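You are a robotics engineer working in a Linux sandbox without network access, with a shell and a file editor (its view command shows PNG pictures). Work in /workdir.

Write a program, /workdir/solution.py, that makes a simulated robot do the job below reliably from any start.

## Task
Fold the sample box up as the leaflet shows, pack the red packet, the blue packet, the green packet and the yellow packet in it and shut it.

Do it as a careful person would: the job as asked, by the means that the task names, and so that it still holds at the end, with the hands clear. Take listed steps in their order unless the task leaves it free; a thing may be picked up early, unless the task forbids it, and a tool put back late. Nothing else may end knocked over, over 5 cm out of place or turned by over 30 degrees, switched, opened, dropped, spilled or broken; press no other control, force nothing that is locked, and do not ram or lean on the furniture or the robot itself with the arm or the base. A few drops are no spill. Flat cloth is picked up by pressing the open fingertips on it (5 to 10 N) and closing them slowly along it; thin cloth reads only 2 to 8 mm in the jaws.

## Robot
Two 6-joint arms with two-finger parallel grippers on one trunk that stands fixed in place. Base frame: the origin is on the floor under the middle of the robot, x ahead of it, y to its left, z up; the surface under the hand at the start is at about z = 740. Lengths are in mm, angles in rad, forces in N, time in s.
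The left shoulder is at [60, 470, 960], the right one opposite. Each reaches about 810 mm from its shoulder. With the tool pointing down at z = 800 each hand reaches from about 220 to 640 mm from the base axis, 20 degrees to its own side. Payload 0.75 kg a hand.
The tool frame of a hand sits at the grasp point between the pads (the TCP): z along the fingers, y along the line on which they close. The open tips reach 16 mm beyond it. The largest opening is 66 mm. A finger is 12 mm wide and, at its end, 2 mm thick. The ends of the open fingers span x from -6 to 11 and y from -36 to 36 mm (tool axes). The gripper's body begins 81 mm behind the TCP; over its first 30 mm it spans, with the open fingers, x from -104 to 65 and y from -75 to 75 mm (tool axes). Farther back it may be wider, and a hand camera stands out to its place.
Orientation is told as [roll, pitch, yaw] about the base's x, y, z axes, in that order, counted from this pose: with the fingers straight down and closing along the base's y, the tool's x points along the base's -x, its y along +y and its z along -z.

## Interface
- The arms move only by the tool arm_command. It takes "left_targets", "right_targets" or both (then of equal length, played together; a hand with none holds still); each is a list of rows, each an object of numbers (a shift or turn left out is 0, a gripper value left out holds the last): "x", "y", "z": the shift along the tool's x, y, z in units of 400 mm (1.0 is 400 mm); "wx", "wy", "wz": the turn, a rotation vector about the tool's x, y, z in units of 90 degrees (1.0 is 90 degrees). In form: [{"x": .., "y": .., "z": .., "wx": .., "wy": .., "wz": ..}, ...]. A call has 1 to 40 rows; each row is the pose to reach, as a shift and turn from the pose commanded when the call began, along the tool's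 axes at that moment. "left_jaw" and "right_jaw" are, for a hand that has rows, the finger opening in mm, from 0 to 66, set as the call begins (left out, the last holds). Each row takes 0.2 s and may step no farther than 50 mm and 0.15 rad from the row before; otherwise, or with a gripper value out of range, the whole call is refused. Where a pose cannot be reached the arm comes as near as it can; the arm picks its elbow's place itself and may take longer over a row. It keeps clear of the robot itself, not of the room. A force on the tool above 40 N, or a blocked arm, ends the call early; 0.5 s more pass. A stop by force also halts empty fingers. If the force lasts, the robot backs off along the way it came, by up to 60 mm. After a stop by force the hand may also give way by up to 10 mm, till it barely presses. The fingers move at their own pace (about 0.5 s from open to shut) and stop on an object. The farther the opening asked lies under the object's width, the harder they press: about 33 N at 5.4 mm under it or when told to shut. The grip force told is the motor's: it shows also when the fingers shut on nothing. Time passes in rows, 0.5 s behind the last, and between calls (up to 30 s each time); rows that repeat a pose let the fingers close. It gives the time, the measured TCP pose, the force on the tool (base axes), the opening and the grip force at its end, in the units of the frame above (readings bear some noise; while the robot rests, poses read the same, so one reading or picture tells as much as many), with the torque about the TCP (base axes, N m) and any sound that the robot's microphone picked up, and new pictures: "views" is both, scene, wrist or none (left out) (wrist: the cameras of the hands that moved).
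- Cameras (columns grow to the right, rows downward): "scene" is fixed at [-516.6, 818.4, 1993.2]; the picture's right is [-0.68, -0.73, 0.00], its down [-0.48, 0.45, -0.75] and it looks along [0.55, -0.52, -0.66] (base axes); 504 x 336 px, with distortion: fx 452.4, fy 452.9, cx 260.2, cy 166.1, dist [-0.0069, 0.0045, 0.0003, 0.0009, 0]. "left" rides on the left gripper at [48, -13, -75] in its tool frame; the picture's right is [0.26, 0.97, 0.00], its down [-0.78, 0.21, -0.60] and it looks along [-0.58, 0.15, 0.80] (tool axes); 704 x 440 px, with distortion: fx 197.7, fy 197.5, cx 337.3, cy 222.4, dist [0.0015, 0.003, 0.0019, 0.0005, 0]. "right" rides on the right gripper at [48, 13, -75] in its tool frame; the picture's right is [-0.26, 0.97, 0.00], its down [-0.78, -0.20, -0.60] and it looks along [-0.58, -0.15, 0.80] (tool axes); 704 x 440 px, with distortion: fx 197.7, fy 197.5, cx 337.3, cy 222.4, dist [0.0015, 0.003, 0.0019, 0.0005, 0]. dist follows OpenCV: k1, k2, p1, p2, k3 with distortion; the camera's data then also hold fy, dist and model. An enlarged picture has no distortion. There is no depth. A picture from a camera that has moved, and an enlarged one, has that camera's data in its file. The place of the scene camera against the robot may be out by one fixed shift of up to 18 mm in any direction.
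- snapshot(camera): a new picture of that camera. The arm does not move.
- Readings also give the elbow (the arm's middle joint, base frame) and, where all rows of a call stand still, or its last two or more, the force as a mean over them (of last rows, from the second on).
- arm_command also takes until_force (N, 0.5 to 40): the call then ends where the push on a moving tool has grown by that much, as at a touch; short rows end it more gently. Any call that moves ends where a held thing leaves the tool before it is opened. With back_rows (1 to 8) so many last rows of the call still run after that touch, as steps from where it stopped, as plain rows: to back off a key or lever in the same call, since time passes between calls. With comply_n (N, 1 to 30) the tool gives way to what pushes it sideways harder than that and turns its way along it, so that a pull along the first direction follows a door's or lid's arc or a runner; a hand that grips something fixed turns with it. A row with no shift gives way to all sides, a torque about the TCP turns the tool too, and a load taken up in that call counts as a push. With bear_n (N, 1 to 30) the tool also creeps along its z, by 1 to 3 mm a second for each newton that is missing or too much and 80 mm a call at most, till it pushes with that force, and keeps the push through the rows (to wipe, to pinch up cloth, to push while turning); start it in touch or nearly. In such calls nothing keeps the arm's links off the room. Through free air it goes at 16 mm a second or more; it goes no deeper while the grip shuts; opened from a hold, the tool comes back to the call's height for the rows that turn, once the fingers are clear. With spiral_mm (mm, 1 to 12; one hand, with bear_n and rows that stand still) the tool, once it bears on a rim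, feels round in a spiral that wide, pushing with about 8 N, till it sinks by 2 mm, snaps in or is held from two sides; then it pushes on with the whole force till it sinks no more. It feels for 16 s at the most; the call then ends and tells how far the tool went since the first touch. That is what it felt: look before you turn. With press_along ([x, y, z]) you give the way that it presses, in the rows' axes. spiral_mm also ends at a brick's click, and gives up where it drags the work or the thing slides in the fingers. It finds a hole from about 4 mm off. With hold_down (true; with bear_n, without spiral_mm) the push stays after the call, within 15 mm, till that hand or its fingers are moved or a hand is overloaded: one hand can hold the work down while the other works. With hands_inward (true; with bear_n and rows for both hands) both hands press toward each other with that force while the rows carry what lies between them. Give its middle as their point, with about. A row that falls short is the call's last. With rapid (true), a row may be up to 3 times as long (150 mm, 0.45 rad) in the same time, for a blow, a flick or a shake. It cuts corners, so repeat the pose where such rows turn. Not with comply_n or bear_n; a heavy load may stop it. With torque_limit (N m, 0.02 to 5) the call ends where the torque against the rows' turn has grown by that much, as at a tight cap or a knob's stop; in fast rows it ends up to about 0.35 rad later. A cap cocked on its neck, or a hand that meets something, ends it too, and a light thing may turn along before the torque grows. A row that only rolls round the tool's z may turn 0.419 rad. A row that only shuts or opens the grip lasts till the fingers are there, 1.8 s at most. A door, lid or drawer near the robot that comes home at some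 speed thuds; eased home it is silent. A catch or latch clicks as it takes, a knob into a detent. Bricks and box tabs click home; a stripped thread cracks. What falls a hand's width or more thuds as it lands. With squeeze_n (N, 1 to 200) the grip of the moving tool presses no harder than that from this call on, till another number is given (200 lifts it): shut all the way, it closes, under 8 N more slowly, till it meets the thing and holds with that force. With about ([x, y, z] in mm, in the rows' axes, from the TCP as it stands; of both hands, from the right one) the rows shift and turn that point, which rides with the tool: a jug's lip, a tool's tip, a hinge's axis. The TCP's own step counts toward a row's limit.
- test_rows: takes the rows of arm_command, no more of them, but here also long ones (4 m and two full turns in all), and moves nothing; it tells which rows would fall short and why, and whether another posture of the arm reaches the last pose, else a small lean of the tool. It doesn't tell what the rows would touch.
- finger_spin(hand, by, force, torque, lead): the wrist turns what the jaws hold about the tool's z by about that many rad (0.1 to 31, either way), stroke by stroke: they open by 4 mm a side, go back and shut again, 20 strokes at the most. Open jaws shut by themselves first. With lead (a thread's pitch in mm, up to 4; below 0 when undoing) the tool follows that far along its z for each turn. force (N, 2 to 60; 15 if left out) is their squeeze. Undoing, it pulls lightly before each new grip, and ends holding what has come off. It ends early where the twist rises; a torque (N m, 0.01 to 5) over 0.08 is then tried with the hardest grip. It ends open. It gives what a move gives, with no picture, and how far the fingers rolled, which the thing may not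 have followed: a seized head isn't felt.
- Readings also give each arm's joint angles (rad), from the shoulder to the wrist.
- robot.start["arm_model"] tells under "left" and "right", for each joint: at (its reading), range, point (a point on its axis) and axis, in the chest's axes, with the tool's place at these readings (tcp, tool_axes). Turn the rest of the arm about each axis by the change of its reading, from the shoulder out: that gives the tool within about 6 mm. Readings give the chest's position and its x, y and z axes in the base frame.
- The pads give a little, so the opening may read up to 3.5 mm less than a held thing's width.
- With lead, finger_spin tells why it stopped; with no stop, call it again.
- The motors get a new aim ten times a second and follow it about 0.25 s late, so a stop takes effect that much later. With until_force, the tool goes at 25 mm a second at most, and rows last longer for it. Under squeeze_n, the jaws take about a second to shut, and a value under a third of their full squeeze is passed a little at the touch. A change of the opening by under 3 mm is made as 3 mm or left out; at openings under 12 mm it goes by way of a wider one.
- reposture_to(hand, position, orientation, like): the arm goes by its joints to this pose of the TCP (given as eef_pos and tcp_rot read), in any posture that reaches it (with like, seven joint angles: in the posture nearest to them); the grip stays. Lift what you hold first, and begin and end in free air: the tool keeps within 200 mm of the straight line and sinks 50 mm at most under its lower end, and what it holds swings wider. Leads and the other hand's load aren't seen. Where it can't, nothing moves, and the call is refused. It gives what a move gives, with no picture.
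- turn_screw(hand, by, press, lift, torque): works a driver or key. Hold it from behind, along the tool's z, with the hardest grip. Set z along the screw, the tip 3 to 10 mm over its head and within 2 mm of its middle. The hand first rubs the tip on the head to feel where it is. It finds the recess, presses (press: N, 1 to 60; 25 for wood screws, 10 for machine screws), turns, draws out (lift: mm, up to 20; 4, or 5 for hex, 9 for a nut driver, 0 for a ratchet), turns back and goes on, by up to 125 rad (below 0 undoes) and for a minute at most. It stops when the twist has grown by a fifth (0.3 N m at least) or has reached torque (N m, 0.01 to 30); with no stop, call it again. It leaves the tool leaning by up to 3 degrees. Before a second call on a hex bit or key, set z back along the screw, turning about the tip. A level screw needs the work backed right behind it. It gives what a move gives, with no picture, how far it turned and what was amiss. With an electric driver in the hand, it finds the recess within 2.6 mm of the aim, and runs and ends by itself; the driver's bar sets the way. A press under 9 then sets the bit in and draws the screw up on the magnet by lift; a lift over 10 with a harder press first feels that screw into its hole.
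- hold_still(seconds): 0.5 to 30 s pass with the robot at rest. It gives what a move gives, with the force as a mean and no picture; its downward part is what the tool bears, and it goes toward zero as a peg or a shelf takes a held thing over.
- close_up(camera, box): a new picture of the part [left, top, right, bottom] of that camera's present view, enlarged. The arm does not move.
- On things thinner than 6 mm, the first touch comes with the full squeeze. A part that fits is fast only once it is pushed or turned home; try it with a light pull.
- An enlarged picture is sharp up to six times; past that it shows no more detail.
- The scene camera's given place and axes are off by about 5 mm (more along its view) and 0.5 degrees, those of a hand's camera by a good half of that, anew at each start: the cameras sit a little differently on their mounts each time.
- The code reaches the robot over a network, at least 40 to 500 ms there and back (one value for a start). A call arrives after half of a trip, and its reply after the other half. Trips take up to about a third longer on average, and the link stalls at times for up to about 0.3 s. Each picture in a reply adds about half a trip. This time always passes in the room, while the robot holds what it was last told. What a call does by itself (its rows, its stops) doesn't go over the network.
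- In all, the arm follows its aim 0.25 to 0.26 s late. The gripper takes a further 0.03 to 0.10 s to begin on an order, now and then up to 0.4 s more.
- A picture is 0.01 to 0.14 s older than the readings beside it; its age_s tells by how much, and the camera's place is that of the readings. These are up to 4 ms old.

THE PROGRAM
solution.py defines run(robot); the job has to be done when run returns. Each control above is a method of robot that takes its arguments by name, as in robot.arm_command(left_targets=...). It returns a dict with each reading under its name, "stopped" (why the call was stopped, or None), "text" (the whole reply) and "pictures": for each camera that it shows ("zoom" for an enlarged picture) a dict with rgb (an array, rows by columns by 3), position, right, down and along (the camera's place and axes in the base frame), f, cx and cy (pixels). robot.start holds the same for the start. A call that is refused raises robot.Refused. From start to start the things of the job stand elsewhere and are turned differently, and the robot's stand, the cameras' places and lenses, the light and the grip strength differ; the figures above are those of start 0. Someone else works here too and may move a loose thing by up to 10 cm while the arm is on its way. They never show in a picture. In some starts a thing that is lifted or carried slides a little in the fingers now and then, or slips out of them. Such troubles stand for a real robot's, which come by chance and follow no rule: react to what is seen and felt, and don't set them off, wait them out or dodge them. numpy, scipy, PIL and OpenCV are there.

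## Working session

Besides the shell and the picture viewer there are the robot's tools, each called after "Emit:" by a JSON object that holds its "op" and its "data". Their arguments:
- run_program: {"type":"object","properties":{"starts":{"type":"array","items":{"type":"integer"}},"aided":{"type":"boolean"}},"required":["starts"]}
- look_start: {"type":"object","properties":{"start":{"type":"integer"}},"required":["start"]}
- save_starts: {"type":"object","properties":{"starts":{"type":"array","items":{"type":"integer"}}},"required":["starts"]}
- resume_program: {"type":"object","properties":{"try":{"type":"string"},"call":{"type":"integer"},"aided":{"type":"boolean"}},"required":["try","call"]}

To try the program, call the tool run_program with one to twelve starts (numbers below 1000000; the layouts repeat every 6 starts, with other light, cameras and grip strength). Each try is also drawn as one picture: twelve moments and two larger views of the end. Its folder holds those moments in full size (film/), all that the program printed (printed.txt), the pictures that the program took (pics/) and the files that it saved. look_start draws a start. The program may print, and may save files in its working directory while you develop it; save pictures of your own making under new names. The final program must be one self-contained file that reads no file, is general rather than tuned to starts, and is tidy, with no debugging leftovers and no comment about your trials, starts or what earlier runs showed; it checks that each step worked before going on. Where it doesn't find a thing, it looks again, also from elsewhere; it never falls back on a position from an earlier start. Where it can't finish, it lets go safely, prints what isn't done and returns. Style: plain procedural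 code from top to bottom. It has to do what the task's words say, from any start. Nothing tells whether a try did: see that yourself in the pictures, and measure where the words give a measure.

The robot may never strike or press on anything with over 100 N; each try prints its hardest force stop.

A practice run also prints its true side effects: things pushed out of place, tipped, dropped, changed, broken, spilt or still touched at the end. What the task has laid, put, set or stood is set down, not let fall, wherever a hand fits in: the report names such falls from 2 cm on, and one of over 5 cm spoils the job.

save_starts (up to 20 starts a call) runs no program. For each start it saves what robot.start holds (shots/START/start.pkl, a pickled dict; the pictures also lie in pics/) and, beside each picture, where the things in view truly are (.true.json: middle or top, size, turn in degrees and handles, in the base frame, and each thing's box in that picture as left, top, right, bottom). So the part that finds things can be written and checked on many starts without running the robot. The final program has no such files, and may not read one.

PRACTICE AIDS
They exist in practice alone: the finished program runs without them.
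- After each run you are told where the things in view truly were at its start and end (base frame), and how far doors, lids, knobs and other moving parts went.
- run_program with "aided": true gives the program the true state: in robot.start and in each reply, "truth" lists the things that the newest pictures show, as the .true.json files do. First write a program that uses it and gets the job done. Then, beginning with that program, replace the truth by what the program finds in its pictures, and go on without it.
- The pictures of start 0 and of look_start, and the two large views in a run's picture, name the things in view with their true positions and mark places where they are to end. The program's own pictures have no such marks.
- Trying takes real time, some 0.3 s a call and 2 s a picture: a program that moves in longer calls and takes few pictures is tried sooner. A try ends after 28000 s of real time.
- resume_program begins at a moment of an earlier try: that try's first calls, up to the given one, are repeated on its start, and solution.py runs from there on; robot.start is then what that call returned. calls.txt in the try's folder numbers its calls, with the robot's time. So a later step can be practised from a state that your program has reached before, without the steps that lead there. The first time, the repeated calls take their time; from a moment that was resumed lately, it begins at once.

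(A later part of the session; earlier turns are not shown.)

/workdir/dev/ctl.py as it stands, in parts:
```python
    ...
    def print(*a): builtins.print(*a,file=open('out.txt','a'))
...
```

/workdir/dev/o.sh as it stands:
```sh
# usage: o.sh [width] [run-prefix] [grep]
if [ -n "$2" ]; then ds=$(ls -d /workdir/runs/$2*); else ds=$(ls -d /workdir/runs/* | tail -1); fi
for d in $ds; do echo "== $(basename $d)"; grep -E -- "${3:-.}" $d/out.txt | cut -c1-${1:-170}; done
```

Emit:
{"op": "run_program", "data": {"starts": [31,32,33], "aided": true}}

```text
start 31: the program ran to its end; ended at 1790 s after 700 calls; force stops 0; side effects: none; picture: runs/080_start31/film.png
truly, at the start (base frame, mm): sample box middle [414.0, 0.0, 741.0], turned 2.0 degrees; red packet middle [400.0, -215.0, 753.0], turned 3.0 degrees; sample box inside top [413.0, 2.0, 743.0], turned 2.0 degrees; blue packet middle [336.0, -303.0, 753.0], turned 5.0 degrees; green packet middle [517.0, -230.0, 753.0], turned -2.0 degrees; yellow packet middle [477.0, -335.0, 753.0], turned 14.0 degrees; sample box left side middle [287.0, -4.0, 741.0], turned to 0.0 degrees (shut 90.0, open 0.0); sample box left back ear middle [283.0, 102.0, 741.0], turned to 0.0 degrees (shut 90.0, open 0.0); sample box left front ear middle [291.0, -111.0, 741.0], turned to -0.0 degrees (shut 90.0, open 0.0); sample box back wall middle [410.0, 107.0, 741.0], turned to -0.0 degrees (shut 90.0, open 0.0); sample box front wall middle [417.0, -106.0, 741.0], turned to -0.0 degrees (shut 90.0, open 0.0); sample box wall top middle [418.0, -135.0, 741.0], turned to -0.0 degrees (shut 90.0, open 0.0); sample box inner wall middle [419.0, -162.0, 741.0], turned to -0.0 degrees (shut 90.0, open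 0.0); sample box left lid wing middle [290.0, 208.0, 741.0], turned to 0.0 degrees (shut 90.0, open 0.0); sample box lid middle [406.0, 209.0, 741.0], turned to 0.0 degrees (shut 90.0, open 0.0); sample box right side middle [540.0, 5.0, 741.0], turned to 0.0 degrees (shut 90.0, open 0.0)
truly, at the end (base frame, mm): sample box wall top middle [428.0, -98.0, 791.0], turned to 94.0 degrees (shut 90.0, open 0.0); sample box front wall middle [429.0, -102.0, 767.0], turned to 89.5 degrees (shut 90.0, open 0.0); sample box lid flap middle [426.0, -91.0, 769.0], turned to 87.1 degrees (shut 90.0, open 0.0); sample box inner wall middle [427.0, -95.0, 766.0], turned to 85.2 degrees (shut 90.0, open 0.0); sample box lid middle [407.0, -16.0, 790.0], turned to 92.7 degrees (shut 90.0, open 0.0); sample box left lid wing middle [313.0, -42.0, 771.0], turned to 87.9 degrees (shut 90.0, open 0.0); sample box right side middle [508.0, 2.0, 767.0], turned to 89.7 degrees (shut 90.0, open 0.0); sample box left side middle [310.0, -47.0, 767.0], turned to 89.8 degrees (shut 90.0, open 0.0); sample box back wall middle [389.0, 58.0, 767.0], turned to 88.0 degrees (shut 90.0, open 0.0); leaflet middle [750.0, 19.0, 873.0], turned -100.0 degrees
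truly, parts that move: sample box left side turns from 90 (shut) to 0 (open) degrees: 0 at the start, 0 to 136.5 on the way, 89.8 at the end; sample box left back ear turns from 90 (shut) to 0 (open) degrees: 0 at the start, -2.9 to 141 on the way, 89.5 at the end; sample box left front ear turns from 90 (shut) to 0 (open) degrees: -0 at the start, -2.8 to 145.1 on the way, 89.6 at the end; sample box back wall turns from 90 (shut) to 0 (open) degrees: -0 at the start, -1.6 to 90.5 on the way, 88 at the end; sample box front wall turns from 90 (shut) to 0 (open) degrees: -0 at the start, -3.3 to 90.6 on the way, 89.5 at the end; sample box wall top turns from 90 (shut) to 0 (open) degrees: -0 at the start, -0.1 to 98.2 on the way, 94 at the end; sample box inner wall turns from 90 (shut) to 0 (open) degrees: -0 at the start, -0 to 109.5 on the way, 85.2 at the end; sample box left lid wing turns from 90 (shut) to 0 (open) degrees: 0 at the start, 0 to 143.6 on the way, 87.9 at the end
pack: the right hand cannot reach there
The box is folded, packed and shut.

start 32: the program ran to its end; ended at 1345 s after 535 calls; force stops 0; side effects: none; picture: runs/080_start32/film.png
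truly, at the start (base frame, mm): sample box middle [459.0, 32.0, 741.0], turned 0.0 degrees; red packet middle [394.0, -263.0, 753.0], turned 4.0 degrees; sample box inside top [459.0, 34.0, 743.0], turned 0.0 degrees; blue packet middle [415.0, -341.0, 753.0], turned -5.0 degrees; green packet middle [582.0, -241.0, 753.0], turned 7.0 degrees; yellow packet middle [524.0, -324.0, 753.0], turned 4.0 degrees; sample box left side middle [333.0, 32.0, 741.0], turned to 0.0 degrees (shut 90.0, open 0.0); sample box left back ear middle [333.0, 138.0, 741.0], turned to 0.0 degrees (shut 90.0, open 0.0); sample box left front ear middle [333.0, -76.0, 741.0], turned to -0.0 degrees (shut 90.0, open 0.0); sample box back wall middle [459.0, 139.0, 741.0], turned to -0.0 degrees (shut 90.0, open 0.0); sample box front wall middle [460.0, -75.0, 741.0], turned to -0.0 degrees (shut 90.0, open 0.0); sample box left lid wing middle [343.0, 243.0, 741.0], turned to 0.0 degrees (shut 90.0, open 0.0); sample box wall top middle [460.0, -103.0, 741.0], turned to -0.0 degrees (shut 90.0, open 0.0); sample box lid middle [459.0, 240.0, 741.0], turned to 0.0 degrees (shut 90.0, open 0.0); sample box inner wall middle [460.0, -131.0, 741.0], turned to -0.0 degrees (shut 90.0, open 0.0); sample box right side middle [586.0, 32.0, 741.0], turned to 0.0 degrees (shut 90.0, open 0.0)
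truly, at the end (base frame, mm): sample box wall top middle [431.0, -113.0, 792.0], turned to 85.5 degrees (shut 90.0, open 0.0); sample box lid flap middle [428.0, -105.0, 774.0], turned to 88.1 degrees (shut 90.0, open 0.0); sample box front wall middle [432.0, -116.0, 767.0], turned to 89.4 degrees (shut 90.0, open 0.0); sample box inner wall middle [430.0, -109.0, 767.0], turned to 93.6 degrees (shut 90.0, open 0.0); sample box lid middle [407.0, -30.0, 793.0], turned to 91.3 degrees (shut 90.0, open 0.0); sample box left lid wing middle [314.0, -61.0, 774.0], turned to 87.9 degrees (shut 90.0, open 0.0); sample box left side middle [311.0, -66.0, 767.0], turned to 89.7 degrees (shut 90.0, open 0.0); sample box right side middle [506.0, -9.0, 767.0], turned to 89.6 degrees (shut 90.0, open 0.0); sample box back wall middle [385.0, 42.0, 767.0], turned to 87.4 degrees (shut 90.0, open 0.0); leaflet middle [798.0, -71.0, 873.0], turned -98.0 degrees
truly, parts that move: sample box left side turns from 90 (shut) to 0 (open) degrees: 0 at the start, 0 to 136.6 on the way, 89.7 at the end; sample box left back ear turns from 90 (shut) to 0 (open) degrees: 0 at the start, -3.1 to 143.3 on the way, 89.4 at the end; sample box left front ear turns from 90 (shut) to 0 (open) degrees: -0 at the start, -3 to 145.1 on the way, 89.6 at the end; sample box back wall turns from 90 (shut) to 0 (open) degrees: -0 at the start, -1.9 to 90.5 on the way, 87.4 at the end; sample box front wall turns from 90 (shut) to 0 (open) degrees: -0 at the start, -6.1 to 90.6 on the way, 89.4 at the end; sample box left lid wing turns from 90 (shut) to 0 (open) degrees: 0 at the start, 0 to 146.7 on the way, 87.9 at the end; sample box wall top turns from 90 (shut) to 0 (open) degrees: -0 at the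 start, -1 to 97.8 on the way, 85.5 at the end; sample box lid turns from 90 (shut) to 0 (open) degrees: 0 at the start, -0.8 to 94.1 on the way, 91.3 at the end
The box is folded, packed and shut.

start 33: the program ran to its end; ended at 1633 s after 652 calls; force stops 0; side effects: none; picture: runs/080_start33/film.png
truly, at the start (base frame, mm): sample box middle [424.0, -20.0, 741.0], turned -6.0 degrees; red packet middle [396.0, -264.0, 753.0], turned -5.0 degrees; sample box inside top [424.0, -19.0, 743.0], turned -6.0 degrees; blue packet middle [323.0, -343.0, 753.0], turned 10.0 degrees; green packet middle [527.0, -253.0, 753.0], turned 28.0 degrees; yellow packet middle [515.0, -344.0, 753.0], turned 9.0 degrees; sample box left side middle [298.0, -8.0, 741.0], turned to 0.0 degrees (shut 90.0, open 0.0); sample box left back ear middle [309.0, 98.0, 741.0], turned to 0.0 degrees (shut 90.0, open 0.0); sample box back wall middle [435.0, 86.0, 741.0], turned to -0.0 degrees (shut 90.0, open 0.0); sample box left front ear middle [288.0, -115.0, 741.0], turned to -0.0 degrees (shut 90.0, open 0.0); sample box front wall middle [414.0, -126.0, 741.0], turned to -0.0 degrees (shut 90.0, open 0.0); sample box wall top middle [411.0, -155.0, 741.0], turned to -0.0 degrees (shut 90.0, open 0.0); sample box inner wall middle [408.0, -182.0, 741.0], turned to -0.0 degrees (shut 90.0, open 0.0); sample box left lid wing middle [329.0, 202.0, 741.0], turned to 0.0 degrees (shut 90.0, open 0.0); sample box right side middle [550.0, -33.0, 741.0], turned to 0.0 degrees (shut 90.0, open 0.0); sample box lid middle [445.0, 187.0, 741.0], turned to 0.0 degrees (shut 90.0, open 0.0)
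truly, at the end (base frame, mm): sample box wall top middle [425.0, -103.0, 792.0], turned to 87.0 degrees (shut 90.0, open 0.0); sample box lid flap middle [423.0, -95.0, 773.0], turned to 87.8 degrees (shut 90.0, open 0.0); sample box front wall middle [426.0, -106.0, 767.0], turned to 89.4 degrees (shut 90.0, open 0.0); sample box inner wall middle [424.0, -99.0, 767.0], turned to 92.2 degrees (shut 90.0, open 0.0); sample box lid middle [403.0, -20.0, 793.0], turned to 91.7 degrees (shut 90.0, open 0.0); sample box right lid wing middle [498.0, 2.0, 774.0], turned to 87.8 degrees (shut 90.0, open 0.0); sample box left side middle [306.0, -53.0, 767.0], turned to 89.6 degrees (shut 90.0, open 0.0); sample box right side middle [503.0, -1.0, 767.0], turned to 89.6 degrees (shut 90.0, open 0.0); sample box back wall middle [383.0, 53.0, 767.0], turned to 87.4 degrees (shut 90.0, open 0.0)
truly, parts that move: sample box left side turns from 90 (shut) to 0 (open) degrees: 0 at the start, 0 to 137 on the way, 89.6 at the end; sample box left back ear turns from 90 (shut) to 0 (open) degrees: 0 at the start, -3.7 to 142.4 on the way, 84.1 at the end; sample box back wall turns from 90 (shut) to 0 (open) degrees: -0 at the start, -1.8 to 90.5 on the way, 87.4 at the end; sample box left front ear turns from 90 (shut) to 0 (open) degrees: -0 at the start, -3.6 to 146.1 on the way, 89.6 at the end; sample box front wall turns from 90 (shut) to 0 (open) degrees: -0 at the start, -4.2 to 90.5 on the way, 89.4 at the end; sample box wall top turns from 90 (shut) to 0 (open) degrees: -0 at the start, -0.5 to 98.1 on the way, 87 at the end; sample box inner wall turns from 90 (shut) to 0 (open) degrees: -0 at the start, -0 to 109.2 on the way, 92.2 at the end; sample box left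 lid wing turns from 90 (shut) to 0 (open) degrees: 0 at the start, 0 to 144.5 on the way, 87.8 at the end
shut: the lid did not stay shut
The box is folded, packed and shut.
```

```bash
cd /workdir; sh dev/o.sh 170 080 'MISHAP|STOP|->|DONE'; sh dev/o.sh 170 080_start33 '' | sed -n '/STEP 13/,$p'
```

```text
== 080_start31
far side -0 -> 23
far side 23 -> 73
far side 73 -> 82
near side -0 -> 0
near side 0 -> 30
STOP stopped in row 4 (left hand): the held thing left the tool; the commanded pose is now the measured one []
near side 30 -> 67
near side 67 -> 80
far wing -0 -> 29
far wing 29 -> 64
far wing 64 -> 87
near wing -0 -> -1
near wing -1 -> 33
STOP stopped in row 10 (left hand): the held thing left the tool; the commanded pose is now the measured one []
near wing 33 -> 68
near wing 68 -> 86
tuck 0 -> -0
tuck -0 -> 0
tuck 0 -> -1
tuck -1 -> -0
tuck -0 -> 1
tuck 1 -> 1
tuck 1 -> 4
STOP stopped in row 4 (left hand): the held thing left the tool; the commanded pose is now the measured one []
tuck 4 -> 27
STOP stopped in row 8 (left hand): the held thing left the tool; the commanded pose is now the measured one []
tuck 27 -> 54
tuck 54 -> 85
MISHAP pack the right hand cannot reach there c588
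DONE
== 080_start32
far side -0 -> 4
far side 4 -> 32
STOP stopped in row 1 (left hand): the held thing left the tool; the commanded pose is now the measured one []
far side 32 -> 67
far side 67 -> 82
near side -0 -> -0
near side -0 -> 31
STOP stopped in row 15 (left hand): the held thing left the tool; the commanded pose is now the measured one []
near side 31 -> 65
near side 65 -> 80
STOP stopped in row 3 (left hand): the held thing left the tool; the commanded pose is now the measured one []
far wing -1 -> 42
far wing 42 -> 88
STOP stopped in row 3 (left hand): the held thing left the tool; the commanded pose is now the measured one []
near wing 0 -> 43
near wing 43 -> 88
tuck -0 -> 11
tuck 11 -> 36
tuck 36 -> 86
STOP stopped in row 4 (right hand): the held thing left the tool; the commanded pose is now the measured one []
DONE
== 080_start33
far side -0 -> 2
far side 2 -> 32
STOP stopped in row 1 (left hand): the held thing left the tool; the commanded pose is now the measured one []
STOP stopped in row 3 (left hand): the held thing left the tool; the commanded pose is now the measured one []
far side 32 -> 65
far side 65 -> 82
STOP stopped in row 4 (left hand): the held thing left the tool; the commanded pose is now the measured one []
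near side -1 -> 29
STOP stopped in row 4 (left hand): the held thing left the tool; the commanded pose is now the measured one []
STOP stopped in row 7 (left hand): the held thing left the tool; the commanded pose is now the measured one []
near side 29 -> 70
near side 70 -> 81
STOP stopped in row 6 (right hand): the held thing left the tool; the commanded pose is now the measured one []
far wing -1 -> -3
far wing -3 -> -1
far wing -1 -> -1
far wing -1 -> 2
STOP stopped in row 4 (left hand): the held thing left the tool; the commanded pose is now the measured one []
far wing 2 -> 48
far wing 48 -> 88
STOP stopped in row 3 (left hand): the held thing left the tool; the commanded pose is now the measured one []
near wing 1 -> 40
near wing 40 -> 86
STOP stopped in row 3 (left hand): the held thing left the tool; the commanded pose is now the measured one []
tuck -0 -> 28
STOP stopped in row 6 (left hand): the held thing left the tool; the commanded pose is now the measured one []
tuck 28 -> 63
tuck 63 -> 88
STOP stopped in row 4 (right hand): the held thing left the tool; the commanded pose is now the measured one []
MISHAP shut the lid did not stay shut c633
DONE
=== STEP 13 shut the box
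checkpoint 13 call 597 t1485
  choose brace_front (0, 1) 0.0
 nudged  box 404,-22,14 r: e 0,-2,-1 F -5,-3,1 w24/0 t1495
 astride  box 402,-16,14 r: e -0,1,0 F 2,1,2 w12/0 t1496
 horn ffe=91 front=90 top=82 inner=97 back=30 box 402,-16,14 r: e -1,0,-1 F -0,-2,15 w13/3 t1498
  choose shut (-35, 0, 1) 0.6
 143 top=86 inner=93 lid=53 nw=87 fw=87 box 402,-16,14 l: e -2,-1,-0 F -2,5,2 w0/0 r: e -1,1,-2 F 1,-4,15 w13/2 t1513
 149 back=90 lid=59 box 402,-16,14 l: e -2,-1,-1 F -2,5,3 w0/0 r: e -1,1,-2 F 1,-3,15 w13/3 t1514
 155 ffe=90 front=90 top=87 inner=92 lid=64 tuck=94 box 402,-17,14 l: e -2,-1,0 F -1,6,3 w0/0 r: e -5,3,-8 F 5,-1,11 w13/6 t1516
 160 lid=69 tuck=99 box 402,-17,14 l: e -2,-1,-0 F -3,5,4 w0/0 r: e -5,3,-8 F 4,-0,11 w13/6 t1517
 164 lid=74 tuck=101 box 402,-17,14 l: e -2,-1,-2 F -2,4,4 w0/0 r: e -5,3,-8 F 5,-0,11 w13/6 t1519
 166 lid=77 tuck=102 fw=88 box 402,-17,14 l: e -2,0,-4 F -2,4,3 w0/0 r: e -5,3,-8 F 5,-0,11 w13/6 t1520
 168 lid=79 box 402,-17,14 l: e -2,1,-4 F -2,3,3 w0/0 r: e -5,3,-8 F 6,-1,11 w13/7 t1521
STOP stopped in row 4 (right hand): the held thing left the tool; the commanded pose is now the measured one []
 horn out back=86 lid=82 tuck=92 box 404,-26,15 l: e -2,-0,-5 F -1,2,1 w0/0 r: e 2,1,5 F 6,2,-3 w11/0 t1526
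 home 4 back=89 lid=88 tuck=91 box 404,-26,15 l: e -1,-3,3 F -2,3,2 w0/0 t1528
 home 8 lid=90 tuck=90 box 404,-26,15 l: e -1,-3,-1 F -0,1,3 w0/0 t1529
 home 11 lid=92 tuck=88 box 404,-26,15 l: e -2,-1,-4 F 1,-3,4 w0/0 t1530
 home 14 lid=94 tuck=87 box 404,-26,15 l: e -2,0,-7 F 1,-1,5 w0/0 t1531
 ease 6 back=90 box 404,-26,15 l: e -1,3,-6 F -2,4,2 w0/0 t1546
 ease 10 lid=92 tuck=88 box 404,-26,15 l: e 2,0,-0 F -2,6,2 w0/0 t1547
 ease 14  box 404,-26,15 l: e 3,-3,8 F -2,6,0 w0/0 t1548
 ease 22  box 404,-26,15 l: e 3,-3,9 F -3,6,0 w0/0 t1551
look err 0.3,-3.8,0.0 nbe-3 top-5 inner+6 back-2 lid-3 nw-2 fw-2 | 0.05 |  box 404,-26,15 c630 t1566 r1354 cpu25
low err 0.7,-3.6,-0.0 nbe-3 fbe-6 top-5 inner+6 lid-6 nw-2 fw-2 | 0.15 | fbe=89 back=87 box 404,-26,15 c632 t1572 r1359 cpu26
MISHAP shut the lid did not stay shut c633
  mishap  box 404,-26,15 l: e -0,1,2 F 0,-0,-2 w6/0 r: e 1,-2,13 F 3,0,-0 w6/0 t1578
look err 0.3,-3.9,-0.0 nbe-3 fbe-6 top-5 inner+6 lid-7 nw-2 fw-2 | 0.05 |  box 404,-26,15 c635 t1578 r1364 cpu27
  choose shut (-35, 0, 1) 0.5
 home 4 back=89 box 404,-26,15 l: e -1,4,-5 F -1,6,3 w0/6 t1590
 home 8 lid=94 tuck=86 box 404,-26,15 l: e -1,3,-7 F -1,3,4 w0/6 t1591
 ease 6 back=90 lid=92 tuck=88 box 404,-27,15 l: e -1,5,-7 F -3,7,3 w0/7 t1605
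 ease 10  box 404,-27,15 l: e -2,2,-4 F -3,6,1 w0/7 t1606
 ease 14  box 404,-27,15 l: e 0,1,1 F -2,7,2 w0/6 t1608
 ease 22  box 404,-27,15 l: e 1,1,1 F -2,7,1 w0/6 t1610
look err 0.6,-3.2,-0.0 fs+2 nbe-3 fbe-6 top-5 inner+6 back-3 lid-7 nw-2 fw-2 | 0.06 |  box 404,-27,15 c649 t1620 r1405 cpu28
low err 0.7,-2.8,-0.0 nbe-3 fbe-6 top-5 inner+6 nw-2 fw-2 | 0.03 | back=87 box 404,-27,15 c651 t1626 r1409 cpu29
DONE
```

View /workdir/runs/080_start33/film.png

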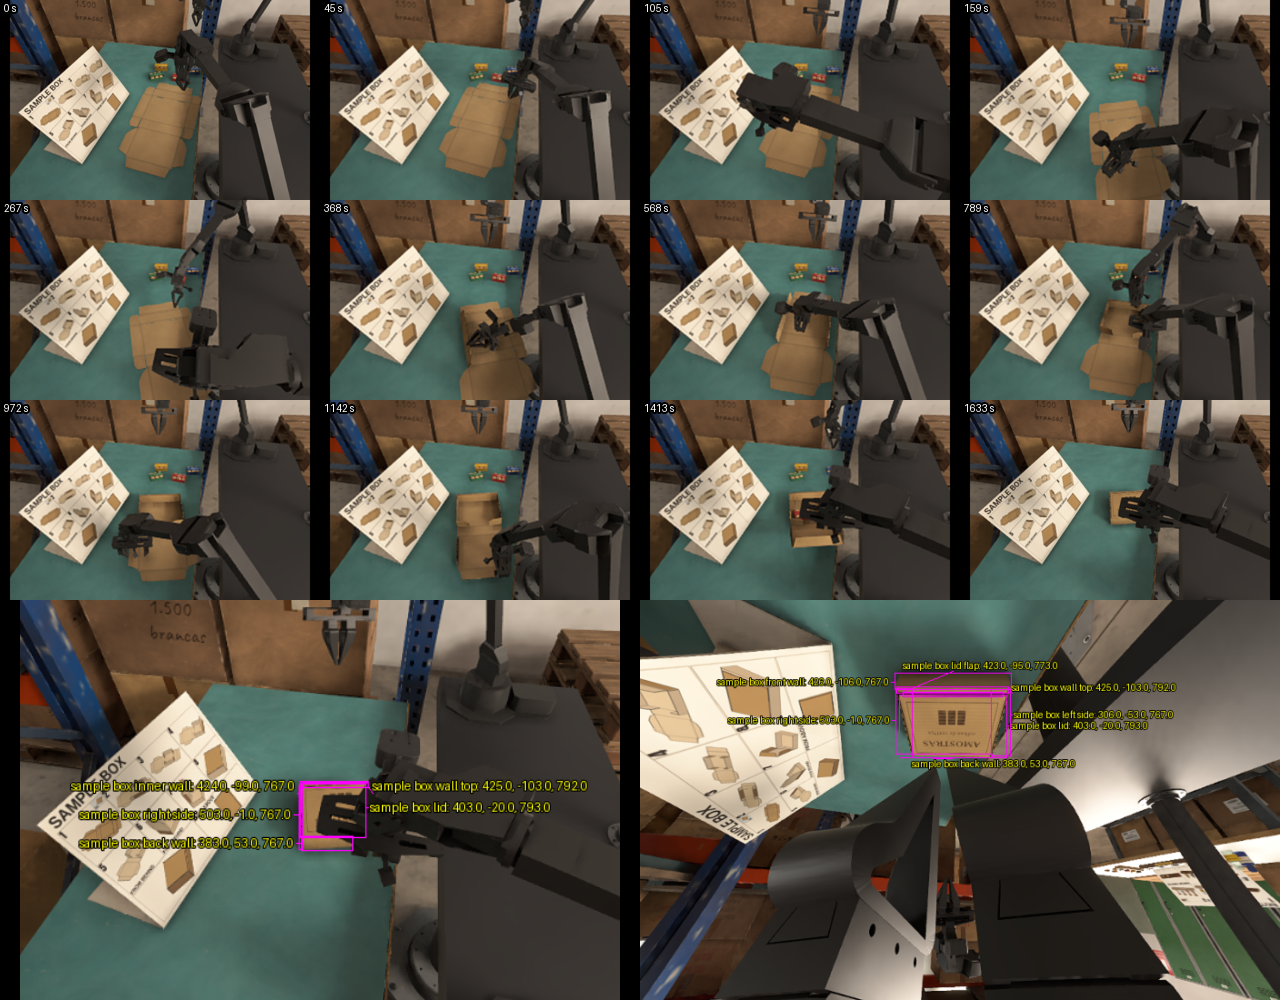

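```bash
cd /workdir && sh dev/o.sh 190 080_start31 '' | sed -n '/STEP 12/,/STEP 13/p' | grep -B9 -A7 MISHAP; sh dev/o.sh 150 080_start31 '' | sed -n '/STEP 10/,/STEP 11/p' | head -52
```

```text
  survey right 530 -280 yellow at 479,-333,14 match 0.59 err 2.6,-0.8,-0.4 z753 age0 c578
  choose move_packet ('right', 10, -1, 0) 1.8
  confirm red at 475,-437,89 match 0.40 err 31.0,25.9,88.6 z753 age0 c581
  choose move_packet ('right', 20, 1, 0) 1.7
  confirm red at 448,-464,1 match 0.79 err 4.1,-1.1,0.7 z753 age0 c583
  choose move_packet ('right', -20, 1, 3.141592653589793) 3.7
  confirm red at 446,-463,1 match 0.86 err 2.9,-0.5,0.7 z753 age0 c585
  grip  box 409,-26,14 r: e -5,1,-4 F -1,0,2 w46/8 t1537
  carry  box 409,-26,14 r: e -2,-1,-1 F -0,-1,-3 w46/8 t1539
MISHAP pack the right hand cannot reach there c588
  mishap  box 409,-26,14 l: e -2,0,0 F 0,-1,0 w6/0 r: e 0,0,0 F -0,-1,-3 w46/8 t1539
look err 1.1,-2.4,0.1 nbe-3 fbe-2 top+2 inner-2 back-2 | 0.03 |  box 409,-26,14 c594 t1553 r1324 cpu25
  survey right 530 -280 red at 452,-462,1 match 0.57 err 5.2,-0.0,0.7 z753 age0 c598
  survey right 530 -280 blue at 338,-303,6 match 0.67 err 2.4,-2.7,0.7 z753 age0 c598
  survey right 530 -280 green at 518,-229,-3 match 0.55 err 1.9,-2.1,-0.9 z753 age0 c598
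  survey right 530 -280 yellow at 479,-332,14 match 0.58 err 2.4,-0.2,-0.4 z753 age0 c598
  choose move_packet ('right', 10, 1, 0) 2.1
=== STEP 10 crease the tuck
checkpoint 10 call 391 t1023
  choose prise_up ('left', -60, 1, 42) 2.4
  squeeze  box 473,-1,15 l: e -2,1,-4 F 1,0,11 w60/7 t1042
  N10.5 tuck=7 box 473,-1,15 l: e -1,0,-4 F -3,3,21 w59/8 t1044
  top tuck=0 box 473,0,15 l: e -2,-4,-9 F -1,0,15 w43/0 t1047
look err 0.8,-0.2,0.4 nbe-3 top+3 inner-2 fw+2 | 0.02 |  box 475,-5,15 c405 t1060 r920 cpu17
tuck 0 -> -0
  choose prise_up ('left', -60, 1, 42) 2.4
  squeeze  box 475,-3,15 l: e -3,1,-4 F 1,-1,9 w60/3 t1078
  N12 tuck=7 box 475,-3,15 l: e -2,1,-4 F -5,4,22 w60/11 t1080
  top tuck=0 box 474,-2,15 l: e -2,-3,-9 F -2,1,16 w44/0 t1084
look err 0.5,-0.4,0.3 nbe-3 top+3 inner-2 fw+2 | 0.03 |  box 477,-5,15 c419 t1096 r947 cpu17
tuck -0 -> 0
  choose prise_up ('left', -60, 1, 42) 2.4
  squeeze  box 476,-4,15 l: e -2,1,-3 F 2,-1,12 w60/7 t1115
  N9 tuck=6 box 476,-4,15 l: e -2,1,-4 F -3,4,22 w59/9 t1117
  top tuck=0 box 476,-3,15 l: e -2,-3,-8 F -1,1,18 w45/0 t1120
look err 0.3,-1.1,0.1 nbe-3 top+3 inner-2 fw+2 | 0.01 |  box 479,-6,15 c433 t1133 r976 cpu18
tuck 0 -> -1
  choose prise_up ('left', -30, -1, 42) 2.4
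  squeeze  box 478,-5,15 l: e -2,1,-3 F 3,-1,7 w59/6 t1148
  N13.5 tuck=6 box 478,-5,15 l: e -2,1,-4 F -3,2,21 w59/14 t1150
  top tuck=0 box 478,-3,15 l: e -2,-2,-8 F -2,2,18 w43/0 t1154
look err 0.8,-0.5,0.2 nbe-3 top+3 inner-2 fw+2 | 0.03 |  box 480,-6,15 c447 t1164 r1003 cpu18
tuck -1 -> -0
  choose prise_up ('left', -60, 1, 42) 2.4
  squeeze  box 479,-5,15 l: e -2,1,-3 F 2,-1,10 w60/6 t1182
  N10.5 tuck=7 box 479,-5,15 l: e -2,1,-4 F -3,3,23 w59/11 t1184
  top tuck=0 box 479,-3,15 l: e -2,-3,-9 F -2,0,18 w43/0 t1187
look err 0.6,-1.1,0.0 nbe-3 top+3 inner-2 fw+2 | 0.02 |  box 481,-5,15 c461 t1200 r1032 cpu18
tuck -0 -> 1
  choose prise_up ('left', -60, -1, 42) 2.4
  squeeze  box 480,-5,15 l: e -1,1,-3 F 2,-0,11 w58/6 t1215
  N12 tuck=7 box 480,-5,15 l: e -1,0,-3 F -3,3,22 w58/10 t1217
  top tuck=0 box 480,-4,15 l: e -1,-4,-8 F 0,0,17 w42/0 t1221
look err 0.2,-0.0,-0.1 nbe-3 top+2 inner-2 | 0.06 |  box 482,-5,15 c475 t1230 r1056 cpu19
tuck 1 -> 1
  choose prise_up ('left', 0, 1, 42) 2.4
  squeeze  box 481,-3,15 l: e -3,0,-3 F 1,-1,10 w60/6 t1248
  N9 tuck=7 box 481,-3,15 l: e -3,0,-3 F -3,5,26 w60/8 t1250
  top tuck=4 box 481,-3,15 l: e -3,-4,-8 F -1,-0,18 w43/0 t1253
look err 0.1,-0.3,0.1 nbe-3 top+2 inner-2 | 0.02 |  box 484,-4,15 c489 t1266 r1083 cpu19
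tuck 1 -> 4
  choose prise_up ('left', 0, 1, 42) 2.4
  squeeze  box 483,-3,15 l: e -2,0,-3 F -0,1,9 w60/4 t1284
  N13.5 tuck=11 box 483,-3,15 l: e -2,1,-3 F -2,4,24 w60/14 t1286
  top tuck=58 box 484,-5,15 l: e -2,3,-8 F -3,7,22 w45/3 t1290
STOP stopped in row 4 (left hand): the held thing left the tool; the commanded pose is now the measured one []
look err 0.0,-0.0,-0.1 nbe-3 top+2 inner-2 | 0.04 | tuck=28 box 486,-12,15 c505 t1305 r1113 cpu20
tuck 4 -> 27
  choose overbend ('left', 60, 0, 1, 44) 7.0
```

```bash
cd /workdir && cat > dev/prs.py <<'E'
import re,glob,sys,collections
rows=[]
for pat in sys.argv[1:]:
  for f in sorted(glob.glob('/workdir/runs/'+pat+'/out.txt')):
    L=open(f).read().split('\n');cur=None
    for l in L:
        m=re.search(r"choose prise_up \('(\w+)', (-?\d+), (-?\d), (\d+)\)",l)
        if m: cur=dict(run=f.split('/')[-2],h=m[1],along=int(m[2]),flip=int(m[3]),top=int(m[4]))
        if cur is None: continue
        m=re.search(r"^  squeeze .*e (\S+) F (\S+) w(\d+)/(\d+)",l)
        if m: cur.update(e=m[1],w=int(m[3]))
        m=re.search(r"^  N([\d.]+) (?:\w+=(-?\d+))?.*F (\S+) w(\d+)/(\d+)",l)
        if m: cur.update(N=float(m[1]),a=m[2],F=m[3],g=int(m[5]))
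        m=re.search(r"^([a-z ]+) (-?\d+) -> (-?\d+)",l)
        if m: cur.update(name=m[1],b=int(m[2]),r=int(m[3]));rows.append(cur);cur=None
def tab(key):
    d=collections.defaultdict(list)
    for r in rows: d[key(r)].append(r['r']>=15)
    print('; '.join(f'{k} {sum(v)}/{len(v)}' for k,v in sorted(d.items(),key=str)))
tab(lambda r:r['name']);tab(lambda r:r.get('N'));tab(lambda r:(r['name'],r['h'][0],r['along'],r['flip']));tab(lambda r:r['run'][4:])
tab(lambda r:(r['name'][-4:],r.get('N')));tab(lambda r:min(r['b'],4)//2)
E
python3 dev/prs.py '066*' '070*' '071*' '080*'
```

```text
far side 10/20; far wing 8/25; near side 11/15; near wing 8/12; tuck 8/18
10.5 23/48; 12.0 15/25; 13.5 2/6; 9.0 5/11
('far side', 'l', 0, 1) 2/4; ('far side', 'l', 25, 1) 7/13; ('far side', 'l', 55, 1) 1/3; ('far wing', 'l', 222, 1) 8/25; ('near side', 'l', 0, -1) 10/13; ('near side', 'l', 25, -1) 1/2; ('near wing', 'l', 198, 1) 8/12; ('tuck', 'l', -30, -1) 0/1; ('tuck', 'l', -30, 1) 1/1; ('tuck', 'l', -60, -1) 2/3; ('tuck', 'l', -60, 1) 3/9; ('tuck', 'l', 0, 1) 1/3; ('tuck', 'l', 60, -1) 1/1
start14 2/5; start17 5/10; start20 2/2; start21 5/20; start24 6/7; start26 5/7; start28 5/7; start31 5/14; start32 5/8; start33 5/10
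('side', 10.5) 10/20; ('side', 12.0) 7/10; ('side', 13.5) 1/1; ('side', 9.0) 3/4; ('tuck', 10.5) 4/9; ('tuck', 12.0) 3/5; ('tuck', 13.5) 1/2; ('tuck', 9.0) 0/2; ('wing', 10.5) 9/19; ('wing', 12.0) 5/10; ('wing', 13.5) 0/3; ('wing', 9.0) 2/5
-1 7/25; -2 0/1; 0 24/50; 1 6/6; 2 8/8
```

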